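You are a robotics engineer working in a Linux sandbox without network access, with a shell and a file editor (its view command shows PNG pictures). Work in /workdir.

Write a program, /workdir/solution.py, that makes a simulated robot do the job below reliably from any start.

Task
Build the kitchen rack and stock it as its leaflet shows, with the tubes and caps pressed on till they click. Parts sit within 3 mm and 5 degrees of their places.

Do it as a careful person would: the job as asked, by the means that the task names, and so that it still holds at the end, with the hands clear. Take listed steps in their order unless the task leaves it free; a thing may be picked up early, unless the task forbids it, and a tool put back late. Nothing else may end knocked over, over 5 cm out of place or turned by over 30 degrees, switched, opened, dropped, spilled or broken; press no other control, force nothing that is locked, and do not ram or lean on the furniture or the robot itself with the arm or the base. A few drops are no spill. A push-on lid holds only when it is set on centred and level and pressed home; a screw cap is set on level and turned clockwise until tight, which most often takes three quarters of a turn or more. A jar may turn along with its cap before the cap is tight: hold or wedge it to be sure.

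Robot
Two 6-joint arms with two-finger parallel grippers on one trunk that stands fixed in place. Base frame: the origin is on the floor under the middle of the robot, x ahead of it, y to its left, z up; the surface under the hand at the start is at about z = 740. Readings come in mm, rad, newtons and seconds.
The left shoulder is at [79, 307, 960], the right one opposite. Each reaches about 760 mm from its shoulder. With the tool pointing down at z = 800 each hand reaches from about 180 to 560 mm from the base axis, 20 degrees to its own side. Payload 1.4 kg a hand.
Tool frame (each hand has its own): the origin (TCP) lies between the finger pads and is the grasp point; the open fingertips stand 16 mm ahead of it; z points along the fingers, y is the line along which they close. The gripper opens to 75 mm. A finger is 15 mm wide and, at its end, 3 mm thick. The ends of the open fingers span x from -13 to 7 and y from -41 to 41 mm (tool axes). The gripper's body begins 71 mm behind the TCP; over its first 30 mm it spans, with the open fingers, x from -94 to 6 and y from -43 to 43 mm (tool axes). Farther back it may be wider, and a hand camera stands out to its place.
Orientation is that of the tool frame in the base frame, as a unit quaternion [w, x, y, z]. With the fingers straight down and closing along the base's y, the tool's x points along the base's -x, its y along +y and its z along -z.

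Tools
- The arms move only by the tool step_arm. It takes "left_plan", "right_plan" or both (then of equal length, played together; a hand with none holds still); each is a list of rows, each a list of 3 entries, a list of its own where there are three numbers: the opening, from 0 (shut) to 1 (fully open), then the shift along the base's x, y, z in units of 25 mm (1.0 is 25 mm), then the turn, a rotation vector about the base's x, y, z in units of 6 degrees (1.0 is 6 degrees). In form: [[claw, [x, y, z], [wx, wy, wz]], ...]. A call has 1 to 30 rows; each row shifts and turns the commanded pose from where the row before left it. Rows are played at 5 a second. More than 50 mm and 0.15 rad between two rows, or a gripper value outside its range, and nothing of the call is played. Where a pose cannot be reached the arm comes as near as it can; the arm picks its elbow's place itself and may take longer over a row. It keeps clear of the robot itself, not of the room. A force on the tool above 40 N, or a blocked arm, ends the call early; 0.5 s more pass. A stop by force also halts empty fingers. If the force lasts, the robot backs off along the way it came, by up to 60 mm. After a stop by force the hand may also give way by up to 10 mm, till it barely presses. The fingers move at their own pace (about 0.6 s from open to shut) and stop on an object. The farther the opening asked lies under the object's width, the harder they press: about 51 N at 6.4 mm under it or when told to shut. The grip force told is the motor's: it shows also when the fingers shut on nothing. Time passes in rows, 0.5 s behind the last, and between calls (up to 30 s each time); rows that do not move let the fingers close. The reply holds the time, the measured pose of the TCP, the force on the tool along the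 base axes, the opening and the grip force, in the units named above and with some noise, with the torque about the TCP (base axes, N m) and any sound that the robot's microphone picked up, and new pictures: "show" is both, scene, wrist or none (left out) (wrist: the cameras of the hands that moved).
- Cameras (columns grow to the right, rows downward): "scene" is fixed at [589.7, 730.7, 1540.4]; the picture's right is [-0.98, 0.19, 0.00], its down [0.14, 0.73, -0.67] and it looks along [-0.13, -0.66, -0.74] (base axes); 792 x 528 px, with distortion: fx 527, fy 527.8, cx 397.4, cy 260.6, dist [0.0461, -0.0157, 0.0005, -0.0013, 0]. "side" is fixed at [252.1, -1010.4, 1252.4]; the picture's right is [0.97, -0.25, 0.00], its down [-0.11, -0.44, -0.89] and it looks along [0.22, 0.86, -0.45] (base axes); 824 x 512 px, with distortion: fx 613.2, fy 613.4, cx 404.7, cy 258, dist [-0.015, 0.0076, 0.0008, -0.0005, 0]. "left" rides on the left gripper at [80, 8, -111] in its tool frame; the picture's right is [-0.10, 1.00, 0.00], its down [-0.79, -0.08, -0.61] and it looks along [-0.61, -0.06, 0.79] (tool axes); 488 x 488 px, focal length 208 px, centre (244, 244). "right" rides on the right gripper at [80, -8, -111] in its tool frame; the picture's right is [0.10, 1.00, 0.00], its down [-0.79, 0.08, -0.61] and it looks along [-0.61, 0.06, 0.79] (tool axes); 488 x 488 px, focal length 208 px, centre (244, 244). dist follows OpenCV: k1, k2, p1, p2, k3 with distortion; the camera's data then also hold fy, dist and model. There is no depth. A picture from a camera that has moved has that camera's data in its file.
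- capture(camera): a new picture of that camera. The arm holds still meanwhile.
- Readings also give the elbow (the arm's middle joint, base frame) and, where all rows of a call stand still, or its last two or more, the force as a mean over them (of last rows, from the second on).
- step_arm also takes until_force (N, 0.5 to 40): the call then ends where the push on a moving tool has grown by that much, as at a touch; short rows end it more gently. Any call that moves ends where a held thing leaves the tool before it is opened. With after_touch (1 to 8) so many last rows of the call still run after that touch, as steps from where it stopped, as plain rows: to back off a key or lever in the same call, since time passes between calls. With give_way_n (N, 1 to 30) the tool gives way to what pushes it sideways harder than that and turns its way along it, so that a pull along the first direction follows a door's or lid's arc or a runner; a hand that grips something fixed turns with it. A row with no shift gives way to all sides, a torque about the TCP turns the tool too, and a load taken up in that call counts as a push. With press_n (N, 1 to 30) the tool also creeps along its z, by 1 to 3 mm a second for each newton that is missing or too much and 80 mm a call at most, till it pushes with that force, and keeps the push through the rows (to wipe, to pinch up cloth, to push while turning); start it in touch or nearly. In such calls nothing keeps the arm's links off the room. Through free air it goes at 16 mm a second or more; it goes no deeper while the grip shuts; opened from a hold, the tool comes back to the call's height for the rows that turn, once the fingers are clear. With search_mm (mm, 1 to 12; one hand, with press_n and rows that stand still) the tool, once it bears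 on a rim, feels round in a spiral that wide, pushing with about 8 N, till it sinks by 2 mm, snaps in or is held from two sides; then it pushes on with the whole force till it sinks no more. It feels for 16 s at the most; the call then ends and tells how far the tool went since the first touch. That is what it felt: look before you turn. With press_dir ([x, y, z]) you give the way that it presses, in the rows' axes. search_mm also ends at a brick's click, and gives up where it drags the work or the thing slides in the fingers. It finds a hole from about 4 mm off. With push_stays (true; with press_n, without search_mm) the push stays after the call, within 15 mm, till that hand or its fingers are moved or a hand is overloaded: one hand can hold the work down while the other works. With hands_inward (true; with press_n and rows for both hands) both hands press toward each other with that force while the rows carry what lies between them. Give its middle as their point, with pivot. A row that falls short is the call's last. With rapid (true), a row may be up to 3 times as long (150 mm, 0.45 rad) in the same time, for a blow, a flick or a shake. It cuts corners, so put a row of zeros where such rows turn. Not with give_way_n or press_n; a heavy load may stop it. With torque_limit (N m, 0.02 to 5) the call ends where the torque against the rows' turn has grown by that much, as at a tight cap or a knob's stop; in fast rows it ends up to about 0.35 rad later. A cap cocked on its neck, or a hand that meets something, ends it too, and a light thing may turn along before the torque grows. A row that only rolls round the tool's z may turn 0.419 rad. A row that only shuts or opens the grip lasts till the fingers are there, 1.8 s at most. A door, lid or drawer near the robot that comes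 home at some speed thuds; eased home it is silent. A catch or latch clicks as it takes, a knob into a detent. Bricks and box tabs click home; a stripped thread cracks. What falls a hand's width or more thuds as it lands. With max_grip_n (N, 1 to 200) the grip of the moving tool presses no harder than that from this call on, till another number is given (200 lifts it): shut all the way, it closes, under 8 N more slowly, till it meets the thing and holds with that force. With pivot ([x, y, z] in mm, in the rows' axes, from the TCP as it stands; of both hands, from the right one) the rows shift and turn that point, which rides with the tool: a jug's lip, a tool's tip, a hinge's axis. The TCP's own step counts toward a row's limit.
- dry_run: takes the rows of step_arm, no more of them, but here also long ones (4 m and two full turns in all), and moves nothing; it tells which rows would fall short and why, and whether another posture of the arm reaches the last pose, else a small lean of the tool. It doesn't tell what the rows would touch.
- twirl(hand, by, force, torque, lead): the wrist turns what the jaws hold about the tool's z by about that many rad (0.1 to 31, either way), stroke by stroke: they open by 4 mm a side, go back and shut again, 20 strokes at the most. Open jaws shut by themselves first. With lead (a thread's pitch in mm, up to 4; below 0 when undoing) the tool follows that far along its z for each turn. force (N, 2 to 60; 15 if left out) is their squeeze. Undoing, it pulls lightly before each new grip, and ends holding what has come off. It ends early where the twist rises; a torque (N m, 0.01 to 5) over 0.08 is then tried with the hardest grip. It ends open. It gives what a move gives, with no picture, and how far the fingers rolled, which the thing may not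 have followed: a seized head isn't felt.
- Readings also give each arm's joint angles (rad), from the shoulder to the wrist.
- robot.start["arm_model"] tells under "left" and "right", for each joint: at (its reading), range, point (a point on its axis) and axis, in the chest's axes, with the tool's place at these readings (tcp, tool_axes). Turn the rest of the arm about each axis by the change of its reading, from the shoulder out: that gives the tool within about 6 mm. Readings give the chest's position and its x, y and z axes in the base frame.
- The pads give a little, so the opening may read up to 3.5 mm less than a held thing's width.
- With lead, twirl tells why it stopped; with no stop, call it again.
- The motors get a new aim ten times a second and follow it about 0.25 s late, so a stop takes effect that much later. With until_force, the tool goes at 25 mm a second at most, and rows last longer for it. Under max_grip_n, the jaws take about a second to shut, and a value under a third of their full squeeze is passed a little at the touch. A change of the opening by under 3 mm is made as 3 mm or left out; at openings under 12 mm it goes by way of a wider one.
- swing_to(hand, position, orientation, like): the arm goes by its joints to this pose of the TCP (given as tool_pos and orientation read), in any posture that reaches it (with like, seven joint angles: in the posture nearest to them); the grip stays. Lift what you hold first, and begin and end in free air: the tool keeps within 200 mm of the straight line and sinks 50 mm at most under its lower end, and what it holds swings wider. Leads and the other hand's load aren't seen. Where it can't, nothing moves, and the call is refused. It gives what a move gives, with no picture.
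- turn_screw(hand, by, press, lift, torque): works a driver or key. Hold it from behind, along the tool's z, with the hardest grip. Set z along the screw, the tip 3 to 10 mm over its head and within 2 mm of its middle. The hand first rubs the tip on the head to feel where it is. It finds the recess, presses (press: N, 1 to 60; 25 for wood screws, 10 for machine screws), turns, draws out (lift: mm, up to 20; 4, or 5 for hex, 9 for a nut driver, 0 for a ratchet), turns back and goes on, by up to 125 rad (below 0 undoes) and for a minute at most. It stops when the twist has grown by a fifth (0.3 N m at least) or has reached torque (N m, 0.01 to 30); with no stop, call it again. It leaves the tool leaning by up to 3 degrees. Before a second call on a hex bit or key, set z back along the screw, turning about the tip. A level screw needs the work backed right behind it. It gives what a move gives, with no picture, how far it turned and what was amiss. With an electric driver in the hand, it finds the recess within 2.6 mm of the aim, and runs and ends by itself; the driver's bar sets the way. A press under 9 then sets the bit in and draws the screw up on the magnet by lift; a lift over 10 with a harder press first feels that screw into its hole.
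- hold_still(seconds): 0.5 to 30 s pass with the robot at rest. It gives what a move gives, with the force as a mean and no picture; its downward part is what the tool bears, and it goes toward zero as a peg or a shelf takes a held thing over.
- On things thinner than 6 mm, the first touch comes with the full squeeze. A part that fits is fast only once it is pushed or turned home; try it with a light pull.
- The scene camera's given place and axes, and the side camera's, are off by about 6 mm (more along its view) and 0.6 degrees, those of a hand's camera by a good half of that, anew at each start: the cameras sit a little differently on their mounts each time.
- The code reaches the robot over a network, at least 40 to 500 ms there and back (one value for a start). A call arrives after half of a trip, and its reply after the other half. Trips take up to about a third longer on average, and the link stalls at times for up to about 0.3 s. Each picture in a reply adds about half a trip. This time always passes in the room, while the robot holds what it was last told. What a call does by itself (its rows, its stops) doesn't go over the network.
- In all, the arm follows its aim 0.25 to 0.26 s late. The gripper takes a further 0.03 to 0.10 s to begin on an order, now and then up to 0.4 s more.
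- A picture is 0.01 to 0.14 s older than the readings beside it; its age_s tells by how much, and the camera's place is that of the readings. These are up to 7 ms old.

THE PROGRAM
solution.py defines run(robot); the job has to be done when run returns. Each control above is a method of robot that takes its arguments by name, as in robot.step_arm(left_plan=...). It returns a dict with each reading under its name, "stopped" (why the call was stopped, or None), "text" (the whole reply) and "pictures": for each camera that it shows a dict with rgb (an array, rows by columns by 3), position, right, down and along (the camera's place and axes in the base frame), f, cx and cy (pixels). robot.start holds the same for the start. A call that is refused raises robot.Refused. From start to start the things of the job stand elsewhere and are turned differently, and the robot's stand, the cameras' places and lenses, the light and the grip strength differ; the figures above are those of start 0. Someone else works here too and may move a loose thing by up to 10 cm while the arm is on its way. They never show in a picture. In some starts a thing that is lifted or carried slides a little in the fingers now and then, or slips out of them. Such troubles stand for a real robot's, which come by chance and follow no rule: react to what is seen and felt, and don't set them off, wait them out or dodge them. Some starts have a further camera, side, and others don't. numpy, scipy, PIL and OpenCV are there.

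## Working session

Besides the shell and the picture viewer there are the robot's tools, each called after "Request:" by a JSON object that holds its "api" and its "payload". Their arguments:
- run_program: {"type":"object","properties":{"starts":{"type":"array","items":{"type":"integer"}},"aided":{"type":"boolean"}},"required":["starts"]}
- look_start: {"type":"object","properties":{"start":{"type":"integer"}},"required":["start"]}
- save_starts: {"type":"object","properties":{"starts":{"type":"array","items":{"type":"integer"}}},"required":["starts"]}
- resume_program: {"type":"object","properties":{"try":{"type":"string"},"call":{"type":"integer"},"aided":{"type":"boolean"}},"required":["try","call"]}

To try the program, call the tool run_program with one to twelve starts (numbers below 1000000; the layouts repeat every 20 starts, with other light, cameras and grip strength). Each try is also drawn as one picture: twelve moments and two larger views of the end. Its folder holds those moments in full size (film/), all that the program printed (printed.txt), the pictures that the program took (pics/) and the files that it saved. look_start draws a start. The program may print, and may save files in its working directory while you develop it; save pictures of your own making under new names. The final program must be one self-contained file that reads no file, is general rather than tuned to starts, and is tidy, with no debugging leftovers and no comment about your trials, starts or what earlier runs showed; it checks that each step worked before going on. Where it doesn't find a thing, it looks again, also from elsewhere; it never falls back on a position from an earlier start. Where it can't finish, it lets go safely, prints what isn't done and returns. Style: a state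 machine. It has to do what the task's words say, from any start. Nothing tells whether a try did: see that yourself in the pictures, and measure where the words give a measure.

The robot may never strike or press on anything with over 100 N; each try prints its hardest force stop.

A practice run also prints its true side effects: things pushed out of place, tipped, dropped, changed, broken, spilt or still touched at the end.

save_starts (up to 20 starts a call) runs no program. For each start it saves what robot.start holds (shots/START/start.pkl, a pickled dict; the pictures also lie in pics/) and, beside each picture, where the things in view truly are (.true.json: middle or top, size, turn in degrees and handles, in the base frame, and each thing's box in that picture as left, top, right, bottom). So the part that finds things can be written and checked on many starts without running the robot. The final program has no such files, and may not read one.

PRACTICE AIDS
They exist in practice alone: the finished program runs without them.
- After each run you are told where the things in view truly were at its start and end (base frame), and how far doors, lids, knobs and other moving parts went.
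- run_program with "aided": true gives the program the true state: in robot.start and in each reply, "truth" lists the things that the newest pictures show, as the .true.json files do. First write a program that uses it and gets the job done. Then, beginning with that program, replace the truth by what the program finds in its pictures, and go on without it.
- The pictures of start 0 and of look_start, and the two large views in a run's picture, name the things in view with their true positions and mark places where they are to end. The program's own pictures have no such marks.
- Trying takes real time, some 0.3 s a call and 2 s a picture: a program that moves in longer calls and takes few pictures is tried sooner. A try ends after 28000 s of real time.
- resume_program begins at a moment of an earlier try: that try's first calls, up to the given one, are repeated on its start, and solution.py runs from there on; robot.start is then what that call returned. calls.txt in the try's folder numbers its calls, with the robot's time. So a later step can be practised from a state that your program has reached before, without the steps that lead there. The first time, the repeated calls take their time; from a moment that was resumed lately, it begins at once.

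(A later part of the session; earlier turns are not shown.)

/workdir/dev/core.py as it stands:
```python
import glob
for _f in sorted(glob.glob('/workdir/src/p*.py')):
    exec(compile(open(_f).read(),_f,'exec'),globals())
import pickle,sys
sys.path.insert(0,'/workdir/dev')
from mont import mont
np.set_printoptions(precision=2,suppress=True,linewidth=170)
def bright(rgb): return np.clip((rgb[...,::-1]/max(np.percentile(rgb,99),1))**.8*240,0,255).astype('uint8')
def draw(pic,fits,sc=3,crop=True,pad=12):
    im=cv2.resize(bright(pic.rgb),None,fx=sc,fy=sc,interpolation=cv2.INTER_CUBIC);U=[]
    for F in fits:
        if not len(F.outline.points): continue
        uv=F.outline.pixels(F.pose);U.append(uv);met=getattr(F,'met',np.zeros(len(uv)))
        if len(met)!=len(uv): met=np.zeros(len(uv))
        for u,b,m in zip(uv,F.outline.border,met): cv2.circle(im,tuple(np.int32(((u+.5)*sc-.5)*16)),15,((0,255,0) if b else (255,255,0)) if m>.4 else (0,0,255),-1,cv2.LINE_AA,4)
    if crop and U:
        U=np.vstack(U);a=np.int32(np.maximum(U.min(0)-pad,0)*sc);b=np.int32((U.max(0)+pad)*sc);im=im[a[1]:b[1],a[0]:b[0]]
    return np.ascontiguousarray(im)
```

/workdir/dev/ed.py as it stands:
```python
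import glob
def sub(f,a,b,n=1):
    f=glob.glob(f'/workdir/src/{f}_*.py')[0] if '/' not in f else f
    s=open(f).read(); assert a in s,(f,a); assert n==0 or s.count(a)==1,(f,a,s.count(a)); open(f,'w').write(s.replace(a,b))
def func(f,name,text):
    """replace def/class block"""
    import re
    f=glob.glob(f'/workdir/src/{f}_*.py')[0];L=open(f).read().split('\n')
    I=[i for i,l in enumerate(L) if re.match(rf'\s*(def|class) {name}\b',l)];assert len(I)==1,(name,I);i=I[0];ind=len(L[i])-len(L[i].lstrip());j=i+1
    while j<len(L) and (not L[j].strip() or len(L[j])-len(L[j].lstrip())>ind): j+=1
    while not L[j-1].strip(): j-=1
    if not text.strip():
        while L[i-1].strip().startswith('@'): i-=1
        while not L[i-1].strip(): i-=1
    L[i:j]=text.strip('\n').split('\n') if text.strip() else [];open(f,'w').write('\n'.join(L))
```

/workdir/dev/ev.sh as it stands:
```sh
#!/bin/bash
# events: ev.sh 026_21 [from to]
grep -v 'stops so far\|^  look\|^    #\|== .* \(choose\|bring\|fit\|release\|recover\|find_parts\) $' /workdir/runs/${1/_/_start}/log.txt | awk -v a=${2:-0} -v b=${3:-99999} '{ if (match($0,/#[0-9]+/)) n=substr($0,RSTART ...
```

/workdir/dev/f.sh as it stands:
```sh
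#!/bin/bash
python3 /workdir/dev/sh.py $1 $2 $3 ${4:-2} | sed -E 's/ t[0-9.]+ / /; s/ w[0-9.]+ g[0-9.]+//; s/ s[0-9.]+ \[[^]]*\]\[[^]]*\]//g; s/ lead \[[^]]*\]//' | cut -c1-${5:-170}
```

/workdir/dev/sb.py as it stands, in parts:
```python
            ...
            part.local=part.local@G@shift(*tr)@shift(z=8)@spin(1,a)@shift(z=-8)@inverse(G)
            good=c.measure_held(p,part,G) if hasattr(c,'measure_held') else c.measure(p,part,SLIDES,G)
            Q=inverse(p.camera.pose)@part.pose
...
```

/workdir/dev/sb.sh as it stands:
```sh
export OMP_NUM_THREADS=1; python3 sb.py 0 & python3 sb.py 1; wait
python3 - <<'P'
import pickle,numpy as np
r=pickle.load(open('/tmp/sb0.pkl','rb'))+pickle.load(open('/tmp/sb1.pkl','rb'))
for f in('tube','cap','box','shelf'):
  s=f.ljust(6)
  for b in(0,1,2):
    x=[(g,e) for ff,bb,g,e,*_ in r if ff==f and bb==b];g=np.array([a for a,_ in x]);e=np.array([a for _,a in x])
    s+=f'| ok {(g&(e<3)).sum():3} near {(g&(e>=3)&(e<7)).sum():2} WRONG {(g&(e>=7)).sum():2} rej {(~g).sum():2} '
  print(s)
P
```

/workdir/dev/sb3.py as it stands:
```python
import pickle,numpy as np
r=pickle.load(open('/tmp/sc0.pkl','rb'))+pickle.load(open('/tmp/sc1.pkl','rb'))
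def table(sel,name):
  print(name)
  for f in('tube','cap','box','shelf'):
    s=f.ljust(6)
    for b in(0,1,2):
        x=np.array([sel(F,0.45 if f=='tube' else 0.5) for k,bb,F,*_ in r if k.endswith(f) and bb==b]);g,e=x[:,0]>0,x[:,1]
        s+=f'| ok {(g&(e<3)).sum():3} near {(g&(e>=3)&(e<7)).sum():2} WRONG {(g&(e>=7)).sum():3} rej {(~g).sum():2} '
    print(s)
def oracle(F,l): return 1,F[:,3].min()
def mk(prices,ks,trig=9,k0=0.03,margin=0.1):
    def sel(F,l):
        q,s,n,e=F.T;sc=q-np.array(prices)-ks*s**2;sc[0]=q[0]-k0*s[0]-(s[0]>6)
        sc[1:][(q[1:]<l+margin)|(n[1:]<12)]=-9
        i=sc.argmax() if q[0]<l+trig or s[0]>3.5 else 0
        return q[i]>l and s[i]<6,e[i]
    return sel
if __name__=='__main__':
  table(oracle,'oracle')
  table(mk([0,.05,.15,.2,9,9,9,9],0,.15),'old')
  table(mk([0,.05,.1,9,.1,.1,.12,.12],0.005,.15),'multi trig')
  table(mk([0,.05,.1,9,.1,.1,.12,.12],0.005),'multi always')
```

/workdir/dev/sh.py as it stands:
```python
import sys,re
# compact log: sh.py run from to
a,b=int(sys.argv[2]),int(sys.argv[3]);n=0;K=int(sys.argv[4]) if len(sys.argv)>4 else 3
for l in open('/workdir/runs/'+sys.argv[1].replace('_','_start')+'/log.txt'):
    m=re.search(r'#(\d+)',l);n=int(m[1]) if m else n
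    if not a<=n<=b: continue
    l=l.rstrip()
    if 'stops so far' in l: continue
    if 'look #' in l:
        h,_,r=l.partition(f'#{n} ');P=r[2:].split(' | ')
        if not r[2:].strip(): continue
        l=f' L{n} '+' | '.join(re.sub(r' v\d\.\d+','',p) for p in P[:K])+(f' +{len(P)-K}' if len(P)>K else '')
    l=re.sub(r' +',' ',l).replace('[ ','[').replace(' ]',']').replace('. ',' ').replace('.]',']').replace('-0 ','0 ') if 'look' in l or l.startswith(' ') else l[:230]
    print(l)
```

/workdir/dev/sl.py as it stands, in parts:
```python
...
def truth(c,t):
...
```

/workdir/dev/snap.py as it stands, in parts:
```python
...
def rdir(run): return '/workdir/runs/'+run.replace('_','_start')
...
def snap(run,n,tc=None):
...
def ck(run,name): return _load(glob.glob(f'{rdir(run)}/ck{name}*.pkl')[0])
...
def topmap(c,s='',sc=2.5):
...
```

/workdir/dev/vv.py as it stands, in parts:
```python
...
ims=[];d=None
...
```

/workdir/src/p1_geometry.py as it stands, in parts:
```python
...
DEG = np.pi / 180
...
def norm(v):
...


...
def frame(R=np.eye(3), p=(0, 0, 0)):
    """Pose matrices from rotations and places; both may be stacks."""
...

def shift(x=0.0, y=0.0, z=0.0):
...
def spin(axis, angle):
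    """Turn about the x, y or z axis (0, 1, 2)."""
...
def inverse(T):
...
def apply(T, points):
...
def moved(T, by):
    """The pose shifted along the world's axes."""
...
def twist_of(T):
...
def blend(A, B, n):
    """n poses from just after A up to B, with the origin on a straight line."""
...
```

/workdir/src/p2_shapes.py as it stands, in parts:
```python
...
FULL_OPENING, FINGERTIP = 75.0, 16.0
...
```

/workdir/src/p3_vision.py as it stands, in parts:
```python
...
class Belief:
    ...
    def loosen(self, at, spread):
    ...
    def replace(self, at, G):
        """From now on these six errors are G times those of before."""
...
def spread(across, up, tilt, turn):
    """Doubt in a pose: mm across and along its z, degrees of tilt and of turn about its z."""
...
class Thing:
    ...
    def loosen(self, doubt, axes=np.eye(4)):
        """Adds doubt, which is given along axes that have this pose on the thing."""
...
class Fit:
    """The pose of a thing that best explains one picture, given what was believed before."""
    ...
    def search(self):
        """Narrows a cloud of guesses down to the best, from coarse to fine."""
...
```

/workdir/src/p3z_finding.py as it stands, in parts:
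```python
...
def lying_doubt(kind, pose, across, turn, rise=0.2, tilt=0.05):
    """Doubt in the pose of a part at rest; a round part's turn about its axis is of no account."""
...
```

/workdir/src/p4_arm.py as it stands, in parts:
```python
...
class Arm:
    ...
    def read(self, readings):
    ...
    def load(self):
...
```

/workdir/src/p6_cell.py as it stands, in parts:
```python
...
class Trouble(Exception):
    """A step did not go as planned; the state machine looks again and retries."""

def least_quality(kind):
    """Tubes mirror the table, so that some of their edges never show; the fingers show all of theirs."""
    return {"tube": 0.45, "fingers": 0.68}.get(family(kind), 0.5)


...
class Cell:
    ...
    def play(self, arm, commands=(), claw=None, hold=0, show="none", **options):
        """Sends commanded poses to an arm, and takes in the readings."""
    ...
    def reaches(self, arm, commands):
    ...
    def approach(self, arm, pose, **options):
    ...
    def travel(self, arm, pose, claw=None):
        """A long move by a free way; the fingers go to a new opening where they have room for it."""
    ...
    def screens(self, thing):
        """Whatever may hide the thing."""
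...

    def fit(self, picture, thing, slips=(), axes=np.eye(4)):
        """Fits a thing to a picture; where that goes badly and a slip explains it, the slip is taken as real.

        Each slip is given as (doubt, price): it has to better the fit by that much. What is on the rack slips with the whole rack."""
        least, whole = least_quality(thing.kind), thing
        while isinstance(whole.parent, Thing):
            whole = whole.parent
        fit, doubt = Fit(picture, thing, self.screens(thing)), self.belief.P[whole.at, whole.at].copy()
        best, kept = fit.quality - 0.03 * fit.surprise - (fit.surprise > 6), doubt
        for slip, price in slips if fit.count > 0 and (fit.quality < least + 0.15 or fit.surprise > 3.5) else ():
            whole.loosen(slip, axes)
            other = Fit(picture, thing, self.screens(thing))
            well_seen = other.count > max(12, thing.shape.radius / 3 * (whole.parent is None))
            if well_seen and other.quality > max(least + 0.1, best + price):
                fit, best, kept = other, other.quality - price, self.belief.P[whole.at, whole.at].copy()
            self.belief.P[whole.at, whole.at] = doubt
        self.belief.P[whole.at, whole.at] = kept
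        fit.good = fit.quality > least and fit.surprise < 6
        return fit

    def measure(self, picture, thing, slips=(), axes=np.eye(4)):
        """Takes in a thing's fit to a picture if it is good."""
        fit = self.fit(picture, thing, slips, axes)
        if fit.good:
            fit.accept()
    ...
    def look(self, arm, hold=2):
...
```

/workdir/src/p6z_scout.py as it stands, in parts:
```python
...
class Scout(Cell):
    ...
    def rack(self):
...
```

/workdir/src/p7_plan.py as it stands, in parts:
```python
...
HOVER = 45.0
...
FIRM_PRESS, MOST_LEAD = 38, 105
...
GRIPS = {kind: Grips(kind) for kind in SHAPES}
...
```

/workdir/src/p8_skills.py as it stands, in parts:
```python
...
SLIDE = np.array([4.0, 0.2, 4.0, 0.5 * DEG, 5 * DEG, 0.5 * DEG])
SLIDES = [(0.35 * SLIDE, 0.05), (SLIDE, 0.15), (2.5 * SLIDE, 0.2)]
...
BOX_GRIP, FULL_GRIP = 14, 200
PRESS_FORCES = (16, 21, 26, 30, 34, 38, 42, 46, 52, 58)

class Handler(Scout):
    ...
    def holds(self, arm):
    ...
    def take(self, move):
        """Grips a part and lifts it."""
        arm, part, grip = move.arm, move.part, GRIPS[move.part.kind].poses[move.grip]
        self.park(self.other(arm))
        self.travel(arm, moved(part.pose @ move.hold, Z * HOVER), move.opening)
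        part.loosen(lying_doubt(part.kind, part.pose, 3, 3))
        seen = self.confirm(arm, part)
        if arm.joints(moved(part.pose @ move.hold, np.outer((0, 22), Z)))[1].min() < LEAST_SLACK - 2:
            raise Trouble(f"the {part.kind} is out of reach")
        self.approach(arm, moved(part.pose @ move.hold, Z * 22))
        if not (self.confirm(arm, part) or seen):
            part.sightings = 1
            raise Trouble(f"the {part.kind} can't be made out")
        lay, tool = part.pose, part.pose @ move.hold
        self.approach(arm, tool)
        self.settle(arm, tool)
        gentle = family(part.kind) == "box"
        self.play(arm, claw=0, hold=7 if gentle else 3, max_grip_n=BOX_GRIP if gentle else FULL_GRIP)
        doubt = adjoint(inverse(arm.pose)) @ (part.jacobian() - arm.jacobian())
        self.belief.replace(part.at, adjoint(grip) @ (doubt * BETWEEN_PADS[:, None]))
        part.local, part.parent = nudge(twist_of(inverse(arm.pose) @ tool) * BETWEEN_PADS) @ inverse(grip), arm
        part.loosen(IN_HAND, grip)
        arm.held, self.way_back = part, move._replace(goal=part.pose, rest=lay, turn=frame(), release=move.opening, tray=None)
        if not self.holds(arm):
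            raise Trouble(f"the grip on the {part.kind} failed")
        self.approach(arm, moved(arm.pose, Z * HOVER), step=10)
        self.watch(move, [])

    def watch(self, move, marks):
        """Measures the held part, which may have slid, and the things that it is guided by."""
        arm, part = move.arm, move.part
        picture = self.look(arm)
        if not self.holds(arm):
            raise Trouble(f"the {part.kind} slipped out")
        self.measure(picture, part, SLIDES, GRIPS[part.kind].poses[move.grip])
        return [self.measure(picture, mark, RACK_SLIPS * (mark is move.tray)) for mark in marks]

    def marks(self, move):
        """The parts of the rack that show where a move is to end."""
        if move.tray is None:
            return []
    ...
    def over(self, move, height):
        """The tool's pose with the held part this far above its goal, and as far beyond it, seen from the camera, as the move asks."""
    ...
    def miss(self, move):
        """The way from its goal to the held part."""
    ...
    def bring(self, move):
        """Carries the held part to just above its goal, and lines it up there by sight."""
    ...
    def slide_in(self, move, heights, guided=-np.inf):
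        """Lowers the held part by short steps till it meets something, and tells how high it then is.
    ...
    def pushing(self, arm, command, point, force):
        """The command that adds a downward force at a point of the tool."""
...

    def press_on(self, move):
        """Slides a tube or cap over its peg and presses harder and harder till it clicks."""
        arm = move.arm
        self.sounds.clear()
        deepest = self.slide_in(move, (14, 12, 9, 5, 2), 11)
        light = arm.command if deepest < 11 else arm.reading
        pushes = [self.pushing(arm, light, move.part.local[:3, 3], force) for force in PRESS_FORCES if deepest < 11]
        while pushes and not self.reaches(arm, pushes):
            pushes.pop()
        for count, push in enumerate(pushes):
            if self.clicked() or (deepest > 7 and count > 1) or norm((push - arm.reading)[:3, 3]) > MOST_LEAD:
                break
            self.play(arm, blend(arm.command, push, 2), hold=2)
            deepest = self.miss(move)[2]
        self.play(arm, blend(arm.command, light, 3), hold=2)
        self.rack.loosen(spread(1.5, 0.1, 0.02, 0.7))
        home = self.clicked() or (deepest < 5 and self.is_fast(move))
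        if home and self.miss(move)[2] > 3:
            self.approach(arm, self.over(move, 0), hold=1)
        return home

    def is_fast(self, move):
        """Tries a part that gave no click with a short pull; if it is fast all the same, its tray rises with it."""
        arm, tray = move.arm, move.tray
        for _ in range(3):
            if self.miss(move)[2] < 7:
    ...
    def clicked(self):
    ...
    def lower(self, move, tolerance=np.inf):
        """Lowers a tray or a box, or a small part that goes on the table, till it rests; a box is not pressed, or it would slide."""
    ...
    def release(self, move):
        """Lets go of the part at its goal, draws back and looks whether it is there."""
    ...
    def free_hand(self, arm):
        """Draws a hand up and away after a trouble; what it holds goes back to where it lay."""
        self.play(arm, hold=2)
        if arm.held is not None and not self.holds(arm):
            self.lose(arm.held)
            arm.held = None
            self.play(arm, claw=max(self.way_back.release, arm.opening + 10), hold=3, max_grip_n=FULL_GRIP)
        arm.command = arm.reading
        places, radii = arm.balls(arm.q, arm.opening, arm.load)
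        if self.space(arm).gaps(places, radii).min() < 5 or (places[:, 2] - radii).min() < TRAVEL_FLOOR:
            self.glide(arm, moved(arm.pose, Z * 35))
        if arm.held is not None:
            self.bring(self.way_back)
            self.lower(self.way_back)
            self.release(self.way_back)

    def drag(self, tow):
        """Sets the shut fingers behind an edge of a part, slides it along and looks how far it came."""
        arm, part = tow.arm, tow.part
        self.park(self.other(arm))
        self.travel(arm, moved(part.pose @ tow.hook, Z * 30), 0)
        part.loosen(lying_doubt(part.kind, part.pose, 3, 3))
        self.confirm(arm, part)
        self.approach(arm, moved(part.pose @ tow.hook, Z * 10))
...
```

View /tmp/v.png

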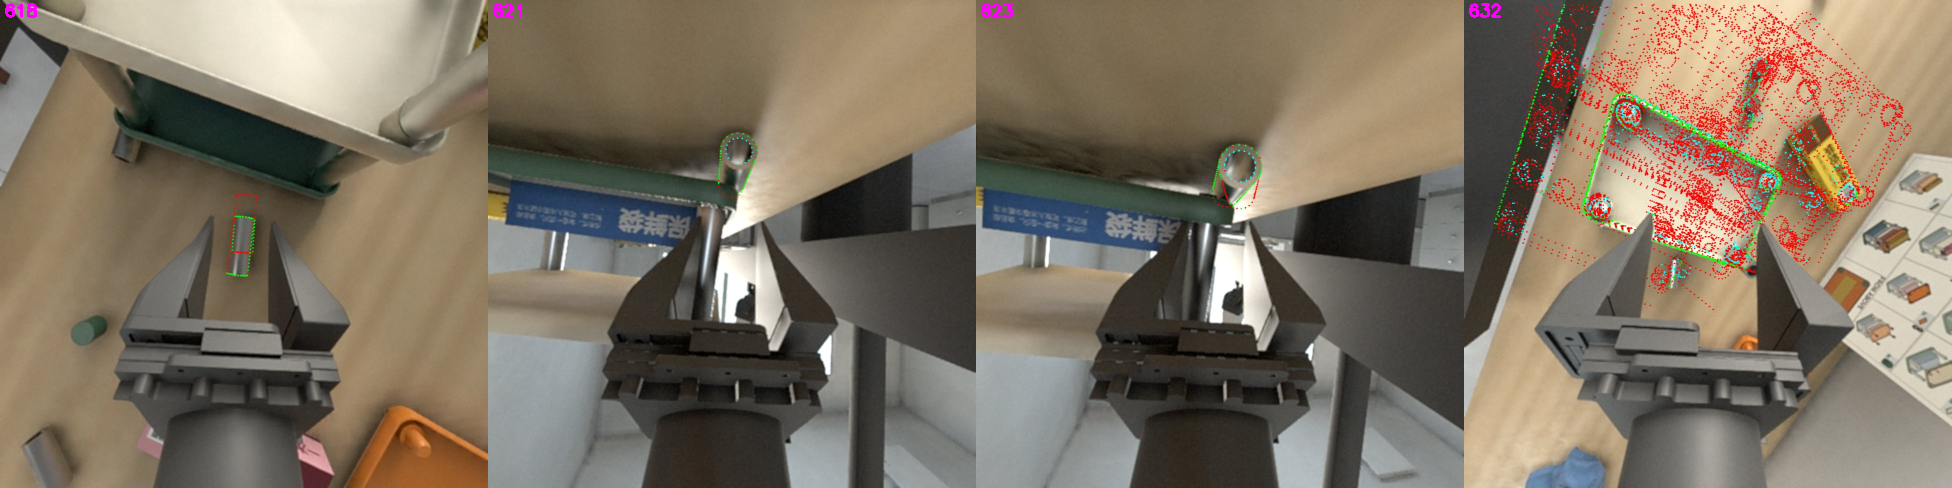

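```bash
cd /workdir/dev; python3 - <<'E'
import re,glob,numpy as np,collections
np.set_printoptions(precision=1,suppress=True,linewidth=200)
Z=collections.defaultdict(list);share=collections.defaultdict(list)
for f in sorted(glob.glob('/workdir/runs/03[12]_start*/log.txt')):
    run=f.split('/')[-2];L=open(f).read().split('\n');kind=None;state=None;seq=[];prev=None;pair=[]
    for l in L:
        m=re.match(r'== #(\d+) t\S+ (\w+) ?(.*)',l)
        if m:
            if state=='fit' and m[2]=='release' and kind[-4:] in('tube','cap'):
                for k,z in seq: Z[k].append(z)
            state=m[2];seq=[];prev=None;k=0
            if state=='take': kind=re.match(r'(.*?) (left|right)',m[3])[1];onrack=' table ' not in l
            continue
        m=re.match(r'\s+#(\d+) t\S+ miss \[(.*?)\]',l)
        if m and state=='fit':
            n=int(m[1]);z=float(m[2].split()[2])
            if prev is not None and n-prev==2: seq.append((k,z));k+=1
            else: k=0
            prev=n
        m=re.match(r'\s+look #(\d+) \w (.*)',l)
        if m and state in('bring','fit') and onrack:
            e=[(x.split(' q')[0].replace(' NO',''),' NO' not in x,float(re.search(r' n(\d+)',x)[1])) for x in m[2].split(' | ') if ' n' in x]
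            # collapse repeated tries
            out=[]
            for i,x in enumerate(e):
                if out and out[-1][0]==x[0] and (x[0] in('beige sh','orange s','base') or len(out)==1): out[-1]=(x[0],out[-1][1] or x[1],x[2] if x[1] else out[-1][2])
                else: out.append(x)
            out=out[1:]
            g=sum(c for _,ok,c in out if ok);t=sum(c for *_,c in out)
            share[kind].append((g/max(t,1e-9),g,t,run,m[1]))
for k in sorted(Z): print(k,len(Z[k]),np.percentile(Z[k],(0,1,10,50,90,100)))
for k,v in share.items():
    s=np.array([x[0] for x in v]);print(k,len(v),'share pct',np.percentile(s,(0,1,3,10,50)).round(2).tolist(),[(round(x[0],2),int(x[1]),int(x[2]),x[3][:3]+x[3][9:],x[4]) for x in sorted(v) if not x[3].endswith(('76','72'))][:3])
print([(round(x[0],2),x[1],x[2],x[4]) for x in share['short tube'] if x[3].endswith('76') and 455<int(x[4])<600])
E
```

```text
0 241 [-7.1 -6.1 -4.2 -2.7 -1.1  7.2]
1 165 [-9.4 -7.8 -5.8 -4.  -2.3  6.1]
2 114 [-11.6 -10.9  -8.9  -5.7  -3.2   4.6]
3 69 [-15.7 -15.1 -11.5  -7.1  -4.4   8.1]
4 38 [-17.7 -17.6 -13.2  -9.7  -5.9  -4.8]
5 15 [-14.2 -14.2 -13.9 -12.  -10.2  -7.6]
6 2 [-15.6 -15.5 -14.5 -10.1  -5.7  -4.6]
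7 1 [-16.4 -16.4 -16.4 -16.4 -16.4 -16.4]
8 1 [-5.2 -5.2 -5.2 -5.2 -5.2 -5.2]
long tube 256 share pct [0.37, 0.54, 0.73, 0.93, 1.0] [(0.37, 28, 75, '03263', '305'), (0.49, 25, 51, '03263', '308'), (0.5, 25, 50, '03263', '311')]
blue box 71 share pct [0.68, 0.7, 0.7, 0.72, 1.0] [(0.68, 76, 111, '03264', '294'), (0.7, 69, 98, '03261', '295'), (0.7, 62, 88, '03269', '308')]
beige shelf 66 share pct [0.86, 0.87, 0.88, 0.96, 1.0] [(0.89, 131, 148, '03149', '323'), (0.89, 137, 154, '03264', '333'), (0.89, 149, 167, '03269', '349')]
short tube 276 share pct [0.0, 0.38, 0.73, 1.0, 1.0] [(0.9, 132, 146, '03159', '475'), (0.93, 173, 187, '03158', '446'), (0.93, 215, 230, '03149', '454')]
pink box 74 share pct [0.93, 0.98, 1.0, 1.0, 1.0] [(0.93, 90, 97, '03264', '509'), (1.0, 75, 75, '03268', '602'), (1.0, 79, 79, '03271', '576')]
orange shelf 69 share pct [0.71, 0.74, 0.89, 1.0, 1.0] [(0.71, 103, 145, '03268', '626'), (0.75, 130, 173, '03268', '623'), (0.89, 119, 134, '03149', '516')]
cap 277 share pct [0.0, 0.48, 1.0, 1.0, 1.0] [(1.0, 39, 39, '03149', '576'), (1.0, 40, 40, '03160', '585'), (1.0, 40, 40, '03271', '661')]
yellow box 63 share pct [0.63, 0.64, 0.65, 0.67, 1.0] [(0.63, 26, 41, '03159', '804'), (0.65, 33, 51, '03162', '740'), (0.65, 30, 46, '03160', '700')]
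[(1.0, 125.0, 125.0, '461'), (1.0, 130.0, 130.0, '464'), (1.0, 128.0, 128.0, '496'), (1.0, 138.0, 138.0, '499'), (0.4, 49.0, 124.0, '531'), (0.0, 0, 129.0, '534'), (0.0, 0, 120.0, '537'), (0.4, 51.0, 127.0, '540'), (0.38, 48.0, 128.0, '574'), (0.38, 51.0, 135.0, '577')]
```

```bash
cd /workdir/dev; python3 - <<'E'
import re,glob,numpy as np,collections
np.set_printoptions(precision=1,suppress=True,linewidth=200)
Z=collections.defaultdict(list);LD=[]
for f in sorted(glob.glob('/workdir/runs/03[012]_start*/log.txt')):
    run=f.split('/')[-2];L=open(f).read().split('\n');kind=None;state=None;seq=[];prev=None;pair=[]
    for l in L:
        m=re.match(r'== #(\d+) t\S+ (\w+) ?(.*)',l)
        if m:
            if state=='fit' and m[2]=='release' and kind[-4:] in('tube','cap') and seq:
                last=max(i for i,(k,*_) in enumerate(seq) if k==0)
                for k,z,ld in seq[last:]:
                    Z[k].append(z)
                    if k==0: LD.append(ld)
            state=m[2];seq=[];prev=None;k=0
            if state=='take': kind=re.match(r'(.*?) (left|right)',m[3])[1]
            continue
        m=re.match(r'\s+#(\d+) t\S+ miss \[(.*?)\].*lead \[(.*?)\]',l)
        if m and state=='fit':
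            n=int(m[1]);z=np.linalg.norm(np.array(m[2].split(),float));ld=np.linalg.norm(np.array(m[3].split(),float))
            if prev is not None and n-prev==2: seq.append((k,z,ld));k+=1
            else: k=0
            prev=n
for k in sorted(Z): print(k,len(Z[k]),np.percentile(Z[k],(10,50,90,99,100)))
print('lead at 16N',np.percentile(LD,(0,10,50,90,100)))
E
```

```text
0 346 [2.1 3.4 5.1 7.2 8.5]
1 248 [ 3.   4.9  7.2  9.1 10.9]
2 162 [ 4.3  7.1 10.4 12.5 13. ]
3 91 [ 5.6  9.2 12.9 16.3 16.7]
4 50 [ 6.7 11.2 14.7 19.  19.1]
5 19 [10.9 13.9 15.7 16.4 16.5]
6 2 [ 6.   9.1 12.2 12.9 12.9]
lead at 16N [12.1 24.5 34.3 40.2 52.4]
```

```bash
cd /workdir/dev; python3 - <<'E'
from sb3 import *
def mk2(prices,pen,trig=.15,k0=0.03,margin=0.1):
    def sel(F,l):
        q,s,n,e=F.T;sc=q-np.array(prices)-pen(s);sc[0]=q[0]-k0*s[0]-(s[0]>6)
        sc[1:][(q[1:]<l+margin)|(n[1:]<12)]=-9
        i=sc.argmax() if q[0]<l+trig or s[0]>3.5 else 0
        return q[i]>l and s[i]<6,e[i]
    return sel
table(mk2([0,.05,.08,9,.08,.08,.08,.08],lambda s:0.01*s*s),'s2')
table(mk2([0,.05,.1,9,.1,.1,.1,.1],lambda s:0.08*np.maximum(s-2.5,0)),'hinge')
table(mk2([0,.05,.1,9,.1,.1,.1,.1],lambda s:0.06*np.maximum(s-2,0)),'hinge2')
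E
grep -n 'self.fit(\|self.measure(\|RACK_SLIPS\|SLIDES' ../src/*.py | cut -c1-170
```

```text
s2
tube  | ok 198 near  1 WRONG   1 rej  0 | ok  88 near 39 WRONG  73 rej  0 | ok  95 near 39 WRONG  64 rej  2 
cap   | ok  78 near  2 WRONG   0 rej  0 | ok  60 near 14 WRONG   5 rej  1 | ok  59 near 15 WRONG   5 rej  1 
box   | ok  29 near  0 WRONG   1 rej  0 | ok  22 near  3 WRONG   4 rej  1 | ok  23 near  2 WRONG   4 rej  1 
shelf | ok  30 near  0 WRONG   0 rej  0 | ok  28 near  2 WRONG   0 rej  0 | ok  27 near  2 WRONG   0 rej  1 
hinge
tube  | ok 198 near  1 WRONG   1 rej  0 | ok  84 near 36 WRONG  80 rej  0 | ok  94 near 37 WRONG  67 rej  2 
cap   | ok  79 near  1 WRONG   0 rej  0 | ok  57 near 16 WRONG   6 rej  1 | ok  58 near 14 WRONG   7 rej  1 
box   | ok  29 near  0 WRONG   1 rej  0 | ok  22 near  4 WRONG   3 rej  1 | ok  23 near  2 WRONG   4 rej  1 
shelf | ok  30 near  0 WRONG   0 rej  0 | ok  28 near  2 WRONG   0 rej  0 | ok  27 near  2 WRONG   0 rej  1 
hinge2
tube  | ok 198 near  2 WRONG   0 rej  0 | ok  85 near 35 WRONG  80 rej  0 | ok  95 near 39 WRONG  64 rej  2 
cap   | ok  79 near  1 WRONG   0 rej  0 | ok  58 near 15 WRONG   6 rej  1 | ok  58 near 15 WRONG   6 rej  1 
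box   | ok  29 near  0 WRONG   1 rej  0 | ok  22 near  3 WRONG   4 rej  1 | ok  23 near  2 WRONG   4 rej  1 
shelf | ok  30 near  0 WRONG   0 rej  0 | ok  28 near  2 WRONG   0 rej  0 | ok  27 near  2 WRONG   0 rej  1 
../src/p6_cell.py:149:        fit = self.fit(picture, thing, slips, axes)
../src/p6z_scout.py:44:            self.measure(self.picture(robot.start, arm.camera), arm.fingers)
../src/p6z_scout.py:87:        fit = self.fit(picture, part, [(lying_doubt(part.kind, part.pose, 10, 8, *(4, 4) * part.raised), 0.12)])
../src/p6z_scout.py:209:                    fit = self.fit(picture, part)
../src/p6z_scout.py:216:        counts = {p: self.fit(picture, p).count for p in self.loose if norm(p.place - picture.camera.place) < 650}
../src/p6z_scout.py:262:                    self.measure(picture, arm.fingers)
../src/p8_skills.py:6:SLIDES = [(0.35 * SLIDE, 0.05), (SLIDE, 0.15), (2.5 * SLIDE, 0.2)]
../src/p8_skills.py:7:RACK_SLIPS = [(spread(8, 0, 0, 5), 0.25)]
../src/p8_skills.py:67:        self.measure(picture, part, SLIDES, GRIPS[part.kind].poses[move.grip])
../src/p8_skills.py:68:        return [self.measure(picture, mark, RACK_SLIPS * (mark is move.tray)) for mark in marks]
../src/p8_skills.py:159:        self.measure(picture, move.part)
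../src/p8_skills.py:199:            self.measure(picture, thing, RACK_SLIPS * (thing is move.tray))
```

```bash
cd /workdir/dev; python3 - <<'E'
from ed import *
func('p6','fit','''
    def fit(self, picture, thing, slips=(), axes=np.eye(4)):
        """Fits a thing to a picture; where that goes badly and a slip explains it, the slip is taken as real.

        What is on the rack slips with the whole rack."""
        least, whole = least_quality(thing.kind), thing
        while isinstance(whole.parent, Thing):
            whole = whole.parent
        fit = Fit(picture, thing, self.screens(thing))
        best = fit.quality - 0.03 * fit.surprise - (fit.surprise > 6)
        before = kept = whole.local, self.belief.P[whole.at, whole.at].copy()
        for slip in slips if fit.count > 0 and (fit.quality < least + 0.15 or fit.surprise > 3.5) else ():
            whole.local = whole.local @ axes @ spin(1, slip.turn * DEG) @ inverse(axes)
            whole.loosen(slip.doubt, axes)
            other = Fit(picture, thing, self.screens(thing))
            worth = other.quality - slip.price - 0.07 * max(other.surprise - 2.3, 0)
            well_seen = other.count > max(12, thing.shape.radius / 3 * (whole.parent is None))
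            if well_seen and other.quality > least + 0.1 and worth > best and other.surprise < 6:
                fit, best, kept = other, worth, (whole.local, self.belief.P[whole.at, whole.at].copy())
            whole.local, self.belief.P[whole.at, whole.at] = before
        whole.local, self.belief.P[whole.at, whole.at] = kept
        fit.good = fit.quality > least and fit.surprise < 6
        return fit
''')
sub('p6','''def least_quality(kind):''','''# A way in which a thing may have moved: the doubt that it adds, by how much it must better a fit, and a turn about y in degrees.
Slip = collections.namedtuple("Slip", "doubt price turn", defaults=[0])


def least_quality(kind):''')
sub('p6z','[(lying_doubt(part.kind, part.pose, 10, 8, *(4, 4) * part.raised), 0.12)]','[Slip(lying_doubt(part.kind, part.pose, 10, 8, *(4, 4) * part.raised), 0.12)]')
sub('p8','''SLIDES = [(0.35 * SLIDE, 0.05), (SLIDE, 0.15), (2.5 * SLIDE, 0.2)]
RACK_SLIPS = [(spread(8, 0, 0, 5), 0.25)]''','''SLIDES = [Slip(0.35 * SLIDE, 0.05)] + [Slip(SLIDE, 0.1 + abs(turn) / 700, turn) for turn in (0, 14, -14, 28, -28)]
MOST_SLIDE = 16 * DEG
RACK_SLIPS = [Slip(spread(8, 0, 0, 5), 0.25)]''')
sub('p8','PRESS_FORCES = (16,','PRESS_FORCES = (9, 16,')
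func('p8','watch','''
    def watch(self, move, marks):
        """Measures the held part, which may have slid, and the things that it is guided by."""
        arm, part, grip = move.arm, move.part, GRIPS[move.part.kind].poses[move.grip]
        picture = self.look(arm)
        if not self.holds(arm):
            raise Trouble(f"the {part.kind} slipped out")
        self.measure(picture, part, SLIDES, grip @ shift(z=FINGERTIP / 2))
        if norm(twist_of(part.local @ grip)[3:]) > MOST_SLIDE:
            raise Trouble(f"the {part.kind} has turned in the fingers")
        return [self.measure(picture, mark, RACK_SLIPS * (mark is move.tray)) for mark in marks]
''')
func('p8','press_on','''
    def press_on(self, move):
        """Slides a tube or cap over its peg and presses harder and harder till it clicks, unless it sticks or has missed the peg."""
        arm = move.arm
        self.sounds.clear()
        left = self.slide_in(move, (14, 12, 9, 5, 2), 11)
        light = arm.command if left < 11 else arm.reading
        pushes = [self.pushing(arm, light, move.part.local[:3, 3], force) for force in PRESS_FORCES if left < 11]
        while pushes and not self.reaches(arm, pushes):
            pushes.pop()
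        for force, push in zip(PRESS_FORCES, pushes):
            if self.clicked() or (left > 7 and force > 25) or norm((push - arm.reading)[:3, 3]) > MOST_LEAD:
                break
            self.play(arm, blend(arm.command, push, 2), hold=2)
            left = self.miss(move)[2]
            if left < 0 and norm(self.miss(move)) > 6 + force / 2:
                self.bumped = True
                break
        self.play(arm, blend(arm.command, light, 3), hold=2)
        self.rack.loosen(spread(1.5, 0.1, 0.02, 0.7))
        home = self.clicked() or (left < 5 and self.is_fast(move))
        if home and self.miss(move)[2] > 3:
            self.approach(arm, self.over(move, 0), hold=1)
        return home
''')
sub('p8','''        if arm.held is not None:
            self.bring(self.way_back)
            self.lower(self.way_back)
            self.release(self.way_back)
''','''        if arm.held is not None:
            self.put_back(self.way_back)

    def put_back(self, move):
        """Sets the held part down where it lay, with the hand turned as it was then, however the part has slid."""
        held = move.rest @ move.hold @ move.part.local
        lay, hangs = (apply(pose, move.part.shape.corners)[:, 2].min() for pose in (move.rest, held))
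        move = move._replace(goal=moved(held, Z * max(lay - hangs, 0)))
        self.travel(move.arm, self.over(move, HOVER))
        self.lower(move)
        self.release(move)
''')
sub('p8','move._replace(goal=part.pose, rest=lay, turn=frame(), release=move.opening, tray=None)','move._replace(rest=lay, turn=frame(), release=move.opening, tray=None)')
E
grep -n 'bumped' ../src/*.py | cut -c1-160
cat > sr.py <<'E'
# replay all held snapshots through the new slide fit
from sl import *
o=[x for x in pickle.load(open('held.pkl','rb')) if int(x[0][:3])>=31]
half=int(sys.argv[1]);n_=0
for run,n,kind,d0,t0,first in o[half::2]:
    c,p=snap(run,n);part=p.camera.parent.held
    mv=c.move if c.move is not None and c.move.part is part else c.way_back
    G=GRIPS[kind].poses[mv.grip];L=part.local;P=part.pose
    good=c.measure(p,part,SLIDES,G@shift(z=8));n_+=1
    a=np.degrees(norm(twist_of(inverse(L)@part.local)[3:]));r=truth(c,part)
    if a>4 or not good: print(run,n,kind,'good' if good else 'NO',f'turned {a:.0f} total {np.degrees(norm(twist_of(part.local@G)[3:])):.0f}',d0 is not None and (d0.round(),round(t0)),'->',r and (r[0].round(),round(r[1])))
print(n_)
E
export OMP_NUM_THREADS=1; (python3 sr.py 0 & python3 sr.py 1; wait) | sort | sed 's/array//g' | head -70
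```

```text
../src/p6_cell.py:33:        self.parts, self.sounds, self.to_unseen, self.unsafe, self.bumped = [], [], None, [], False
../src/p6_cell.py:60:                arm.command, self.bumped = arm.reading, self.bumped or "force" in str(reply["stopped"])
../src/p6z_scout.py:323:        self.bumped = False
../src/p8_skills.py:108:                self.bumped = True
../src/p8_skills.py:149:                self.bumped = True
../src/p9_job.py:102:        if cell.bumped:
031_58 154 yellow box good turned 7 total 8 (([-3., -0., -4.]), 4) -> (([-2., -1.,  6.]), -3)
031_58 414 short tube good turned 5 total 5 (([-4.,  2., -2.]), 0) -> (([-2.,  0., -2.]), -4)
031_59 421 short tube NO turned 0 total 0 False -> None
031_62 107 short tube good turned 18 total 18 (([-18.,   2.,  -1.]), 0) -> (([-23.,   4.,   8.]), 18)
032_69 687 cap good turned 9 total 8 (([-6.,  5., -3.]), 1) -> (([-6.,  5., -2.]), -8)
032_70 702 short tube good turned 7 total 7 False -> None
032_70 890 cap good turned 16 total 16 (([  6., -12.,  -0.]), 1) -> (([  7., -13.,   2.]), -15)
032_72 1024 cap good turned 10 total 7 (([-1.,  1., -0.]), 8) -> (([-2.,  1., -1.]), -1)
032_72 807 cap NO turned 0 total 2 (([-1.,  1.,  1.]), 38) -> (([-1.,  1.,  1.]), 38)
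032_72 965 cap good turned 6 total 5 (([-4.,  2., -0.]), 3) -> (([-2.,  2.,  0.]), -3)
032_76 139 yellow box NO turned 0 total 0 (([ -3.,  -7., -24.]), -1) -> (([ -3.,  -7., -24.]), -1)
032_76 416 short tube NO turned 0 total 0 (([ -4.,  -5., -21.]), 35) -> (([ -4.,  -5., -21.]), 35)
032_76 419 short tube good turned 27 total 36 (([-24.,   9.,   6.]), 26) -> (([-30.,  10.,  -3.]), -1)
032_76 422 short tube good turned 4 total 11 (([-26.,   9.,   5.]), 26) -> (([-27.,   6.,   3.]), 24)
032_76 461 short tube NO turned 0 total 11 (([-14.,   1.,  40.]), 69) -> (([-14.,   1.,  40.]), 69)
032_76 464 short tube NO turned 0 total 11 (([-15.,  -0.,  40.]), 69) -> (([-15.,  -0.,  40.]), 69)
032_76 496 short tube good turned 16 total 7 (([-16.,   2.,  46.]), 67) -> (([-15.,   1.,  30.]), 52)
032_76 499 short tube NO turned 0 total 11 (([-17.,   1.,  46.]), 67) -> (([-17.,   1.,  46.]), 67)
032_76 531 short tube good turned 18 total 9 (([-18.,   2.,  49.]), 58) -> (([-20.,   3.,  35.]), 41)
032_76 534 short tube NO turned 0 total 11 (([-18.,   2.,  50.]), 59) -> (([-18.,   2.,  50.]), 59)
032_76 537 short tube good turned 17 total 7 (([-18.,   1.,  50.]), 59) -> (([-15.,   0.,  36.]), 44)
032_76 540 short tube NO turned 0 total 11 (([-18.,   2.,  49.]), 59) -> (([-18.,   2.,  49.]), 59)
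032_76 574 short tube NO turned 0 total 11 (([-18.,   3.,  49.]), 59) -> (([-18.,   3.,  49.]), 59)
032_76 577 short tube NO turned 0 total 11 (([-18.,   3.,  51.]), 59) -> (([-18.,   3.,  51.]), 59)
032_76 610 short tube NO turned 0 total 11 (([ 14., -52.,  17.]), 60) -> (([ 14., -52.,  17.]), 60)
876
876
```

```bash
cd /workdir/dev; ./f.sh 032_76 128 152 2 200 | head -16; ./f.sh 031_62 98 118 2 200 | head -14; python3 vv.py 032_76 139 -s 488 -w 1; cp /tmp/v.png /tmp/a.png; python3 vv.py 031_62 107 -s 488 -w 1; python3 -c "
import cv2,numpy as np;cv2.imwrite('/tmp/v.png',np.hstack([cv2.imread('/tmp/a.png'),cv2.imread('/tmp/v.png')]))"
```

```text
 L129 yellow b q0.75 n72 s1.1 f0.60 [2.6 -0.6 0.2][0.3 0 0.2] T[-4 -8 0]y-1t0/0
 L131 yellow b q0.69 n71 s0.9 f0.59 [-0.3 -0.3 0.5][0 0.1 0.1] T[-4 -8 0]y-2t0/0
 #137 F[-2.2 0.7 0.5]
 L139 yellow b NO q0.26 n66 T[-3 -7 -24]y-1t0/1 | yellow b NO q0.33 n64 T[-3 -7 -24]y-1t0/1 +2
== #139 bring
 L141 yellow b q0.70 n68 T[-2 -8 1]y-1t1/1
== #141 fit
 #142 miss [0.1 -0.9 13.1] [0.1 0 0.1] F[0.9 -0.6 2.7]
 #143 miss [0.6 -0.4 8.8] [0.1 -0.1 0.1] F[0 -0.3 1.7]
 #144 miss [0.2 2.2 3.5] [0 -0.2 0.3] F[-0.3 -0.4 1.8]
 #145 miss [2.4 0.8 1.7] [-0.1 -0.4 0.3] F[-2.9 1.4 1.7]
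 #146 miss [2.6 0 0.6] [-0.2 -0.3 0.1] F[-4.2 1.3 0.9]
== #146 release
 #147 miss [2.5 0.2 0.6] [-0.1 -0.3 0.1] F[-0.5 0 -0.1]
 L149 yellow b q0.84 n64 s1.0 f0.62 [1.3 0.3 -0.5][-0.3 0.2 -0.2] T[-1 -8 0]y-1t0/0
== #149 choose
 L98 base q0.80 n126 s1.1 f0.70 [-1.7 3.5 -0.5][0.1 0.2 0.2] T[-16 0 -2]y-0t0/0
== #98 choose
== #98 take short tube right cost 6.5 from [448.  -83.5 751.1] to [ 272.  -496.   750.9] table grip 11 at [ 0.  0. 16.] open 40.0/40.0 z [0.0, -0.0, -1.0] -> z [-0.0, -0.0, -1.0] x [-0.73, 0.68, 0.0] 
 L101 base q0.84 n35 s2.1 f0.15 [-2.3 -3.1 -0][-0.4 0.1 0.7] T[-16 1 -2]y-0t0/0 | pink box q0.94 n41 s2.8 f0.76 [1.3 1.8 -2.1][-0.1 -0.2 -0.6] T[-17 2 0]y0t0/0 +2
 L103 base NO q0.91 n32 s3.0 f0.00 [0.1 0.1 2.5][0.5 -0.2 -0.2] T[-16 2 -2]y-1t0/0 | pink box q0.91 n29 s1.1 f0.52 [-0.5 -0.4 -0][0 -0.1 0] T[-17 1 0]y0t0/0 +2
 #105 F[0.7 0.5 3.6]
 L107 short tu NO q0.57 n56 T[-18 2 -1]t90/90 | short tu q0.60 n56 T[-17 1 -1]t90/91 +2
== #107 bring
 L109 short tu q0.77 n56 T[-17 5 -2]t89/89
== #109 fit
 #110 miss [-0.3 -0.2 13.6] [-0.3 -0.2 -0.4] F[-0.8 0.3 1.7]
 #111 miss [-1.1 0.1 8] [0.1 0.2 0] F[-2.3 2 1.6]
 #112 miss [-0.7 0 3.7] [0.1 0.2 0.1] F[-2.5 1.8 1.9]
 #113 miss [1.2 -1.6 1.5] [-0.3 -0.3 0.1] F[-0.5 0.4 2.8]
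```

View /tmp/v.png

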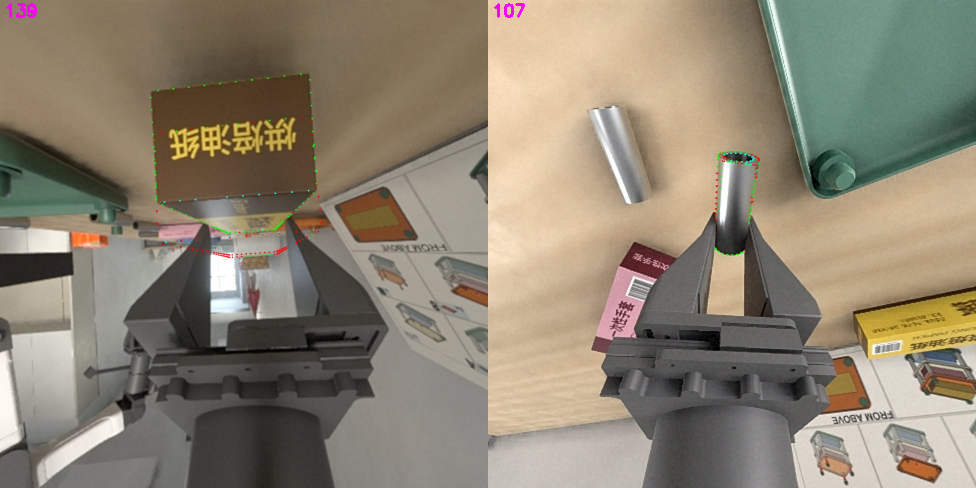

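```bash
cd /workdir/dev; python3 - <<'E'
from ed import *
sub('p8','SLIDES = [Slip(0.35 * SLIDE, 0.05)] + [Slip(SLIDE, 0.1 + abs(turn) / 700, turn) for turn in (0, 14, -14, 28, -28)]',
'''SLIDES = [Slip(0.35 * SLIDE, 0.05), Slip(SLIDE, 0.1), Slip(SLIDE * (2.5, 1, 2.5, 1, 1, 1), 0.2),
          *(Slip(SLIDE, 0.14, turn) for turn in (14, -14, 28, -28))]''')
E
sed -i 's/c.measure(p,part,SLIDES,G)/c.measure(p,part,SLIDES,G@shift(z=8))/' sb.py; ./sb.sh; export OMP_NUM_THREADS=1; (python3 sr.py 0 & python3 sr.py 1; wait) | sort | sed 's/array//g' | grep -v '^032_76 [4-6][2-9]' | head -20
```

```text
109 s
115 s
tube  | ok  89 near  1 WRONG  0 rej  0 | ok  35 near 16 WRONG 39 rej  0 | ok  36 near 18 WRONG 35 rej  1 
cap   | ok  39 near  1 WRONG  0 rej  0 | ok  26 near 13 WRONG  1 rej  0 | ok  31 near  4 WRONG  5 rej  0 
box   | ok  19 near  0 WRONG  1 rej  0 | ok  16 near  0 WRONG  4 rej  0 | ok  15 near  1 WRONG  4 rej  0 
shelf | ok  20 near  0 WRONG  0 rej  0 | ok  17 near  2 WRONG  1 rej  0 | ok  17 near  2 WRONG  1 rej  0 
031_58 154 yellow box good turned 7 total 8 (([-3., -0., -4.]), 4) -> (([-2., -1.,  6.]), -3)
031_59 421 short tube NO turned 0 total 0 False -> None
031_62 107 short tube good turned 18 total 18 (([-18.,   2.,  -1.]), 0) -> (([-23.,   4.,   8.]), 18)
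032_69 687 cap good turned 9 total 7 (([-6.,  5., -3.]), 1) -> (([-6.,  4., -2.]), -8)
032_70 702 short tube good turned 7 total 7 False -> None
032_70 890 cap good turned 16 total 16 (([  6., -12.,  -0.]), 1) -> (([  7., -13.,   2.]), -15)
032_71 570 pink box good turned 5 total 5 (([ 7., -0., -5.]), 0) -> (([ 7., -1., -4.]), -4)
032_72 1024 cap good turned 10 total 7 (([-1.,  1., -0.]), 8) -> (([-2.,  1., -1.]), -1)
032_72 807 cap NO turned 0 total 2 (([-1.,  1.,  1.]), 38) -> (([-1.,  1.,  1.]), 38)
032_72 965 cap good turned 6 total 5 (([-4.,  2., -0.]), 3) -> (([-2.,  2.,  0.]), -3)
032_76 416 short tube good turned 8 total 8 (([ -4.,  -5., -21.]), 35) -> (([-3., -6., 30.]), 43)
032_76 419 short tube good turned 27 total 36 (([-24.,   9.,   6.]), 26) -> (([-30.,  10.,  -3.]), -1)
032_76 610 short tube NO turned 0 total 11 (([ 14., -52.,  17.]), 60) -> (([ 14., -52.,  17.]), 60)
876
876
```

```bash
cd /workdir/dev; ./ev.sh 032_63 0 900 40 | cut -c1-120; cat > t63.py <<'E'
from snap import *
job,_,_=ck('032_63','0887_choose');c=job.cell
job0,_,_=ck('032_63',sorted(glob.glob(rdir('032_63')+'/ck*choose*'))[0].split('/')[-1][2:-4])
cv2.imwrite('/tmp/v.png',np.hstack([topmap(job0.cell,'start'),topmap(c,'end')]))
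E
python3 t63.py
```

```text
#0 look_around 
#27 cap right cost 3 from [409 -183 739] to [320 -520 739] table grip 3 open 42/42 sl 155 161
#50 base right cost 0 from [612 82 743] to [340 -140 743] table grip 50 open 20/20 sl 24 71
#72 short tube right cost 3 from [457 3 751] to [248 -616 750] table grip 12 open 40/40 sl 43 190
#93 tow short tube right [767 -281 750] way [-55 -95 0] z [0, 0, -0]
#102 tow short tube right [756 -298 750] way [-55 -94 0] z [0, 0, -0]
#110 orange shelf right cost 9 from [561 -231 751] to [584 -496 752] table grip 10 open 20/20 sl 96 47
#129 short tube right cost 17 from [744 -314 750] to [392 -616 750] table grip 18 open 68/40 sl 24 144
#150 long tube left cost 6 from [460 368 750] to [344 440 750] table grip 12 open 40/40 sl 152 158
#175 long tube left cost 13 from [592 498 751] to [272 152 750] table grip 13 open 55/40 sl 26 67
#197 long tube left cost -3 from [343 441 750] to [400 -47 803] base grip 0 open 40/40 sl 54 85
#236 beige shelf left cost 12 from [706 359 752] to [392 416 752] table grip 68 open 20/20 sl 29 34
#255 long tube left cost -2 from [406 283 750] to [286 -45 803] base grip 15 open 40/40 sl 66 50
#293 long tube right cost -1 from [271 150 750] to [396 -240 803] base grip 14 open 40/40 sl 23 54
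#324 long tube left cost 1 from [423 146 750] to [281 -237 803] base grip 15 open 40/40 sl 105 22
#370 blue box left cost -2 from [565 317 739] to [340 -141 747] base grip 12 open 75/75 sl 29 30
#403 beige shelf left cost -2 from [392 416 752] to [341 -140 846] base grip 60 open 20/20 sl 143 78
#434 short tube right cost -2 from [244 -616 750] to [400 -45 895] beige shelf grip 15 open 40/40 sl 83 67
#470 short tube right cost -3 from [393 -617 750] to [395 -239 896] beige shelf grip 14 open 40/40 sl 195 55
#510 short tube right cost -2 from [495 -86 750] to [282 -236 896] beige shelf grip 14 open 40/40 sl 38 114
#550 short tube left cost 2 from [366 24 750] to [288 -41 896] beige shelf grip 15 open 31/40 sl 57 53
#596 pink box right cost -1 from [360 -406 740] to [342 -141 851] beige shelf grip 9 open 75/75 sl 176 118
release: the pink box is off its place
#625 pink box right cost 6 from [341 -146 851] to [248 -664 740] table grip 12 open 75/75 sl 142 190
#648 pink box right cost 0 from [247 -663 740] to [342 -141 851] beige shelf grip 12 open 75/75 sl 190 139
#677 orange shelf right cost -2 from [584 -496 752] to [342 -141 925] beige shelf grip 53 open 20/20 sl 120 103
#707 cap right cost -2 from [315 -523 739] to [401 -45 943] orange shelf grip 4 open 42/42 sl 131 97
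#746 cap right cost -1 from [465 221 739] to [398 -238 944] orange shelf grip 7 open 42/42 sl 32 170
#775 cap left cost -0 from [328 315 739] to [287 -41 944] orange shelf grip 4 open 42/42 sl 87 47
#821 cap left cost 5 from [492 278 739] to [282 -236 944] orange shelf grip 7 open 42/42 sl 173 12
choose: no way to bring a yellow box
choose: no way to bring a yellow box
choose: no way to bring a yellow box
choose: no way to bring a yellow box
choose: no way to bring a yellow box
choose: no way to bring a yellow box
choose: no way to bring a yellow box
choose: no way to bring a yellow box
choose: no way to bring a yellow box
choose: no way to bring a yellow box
```

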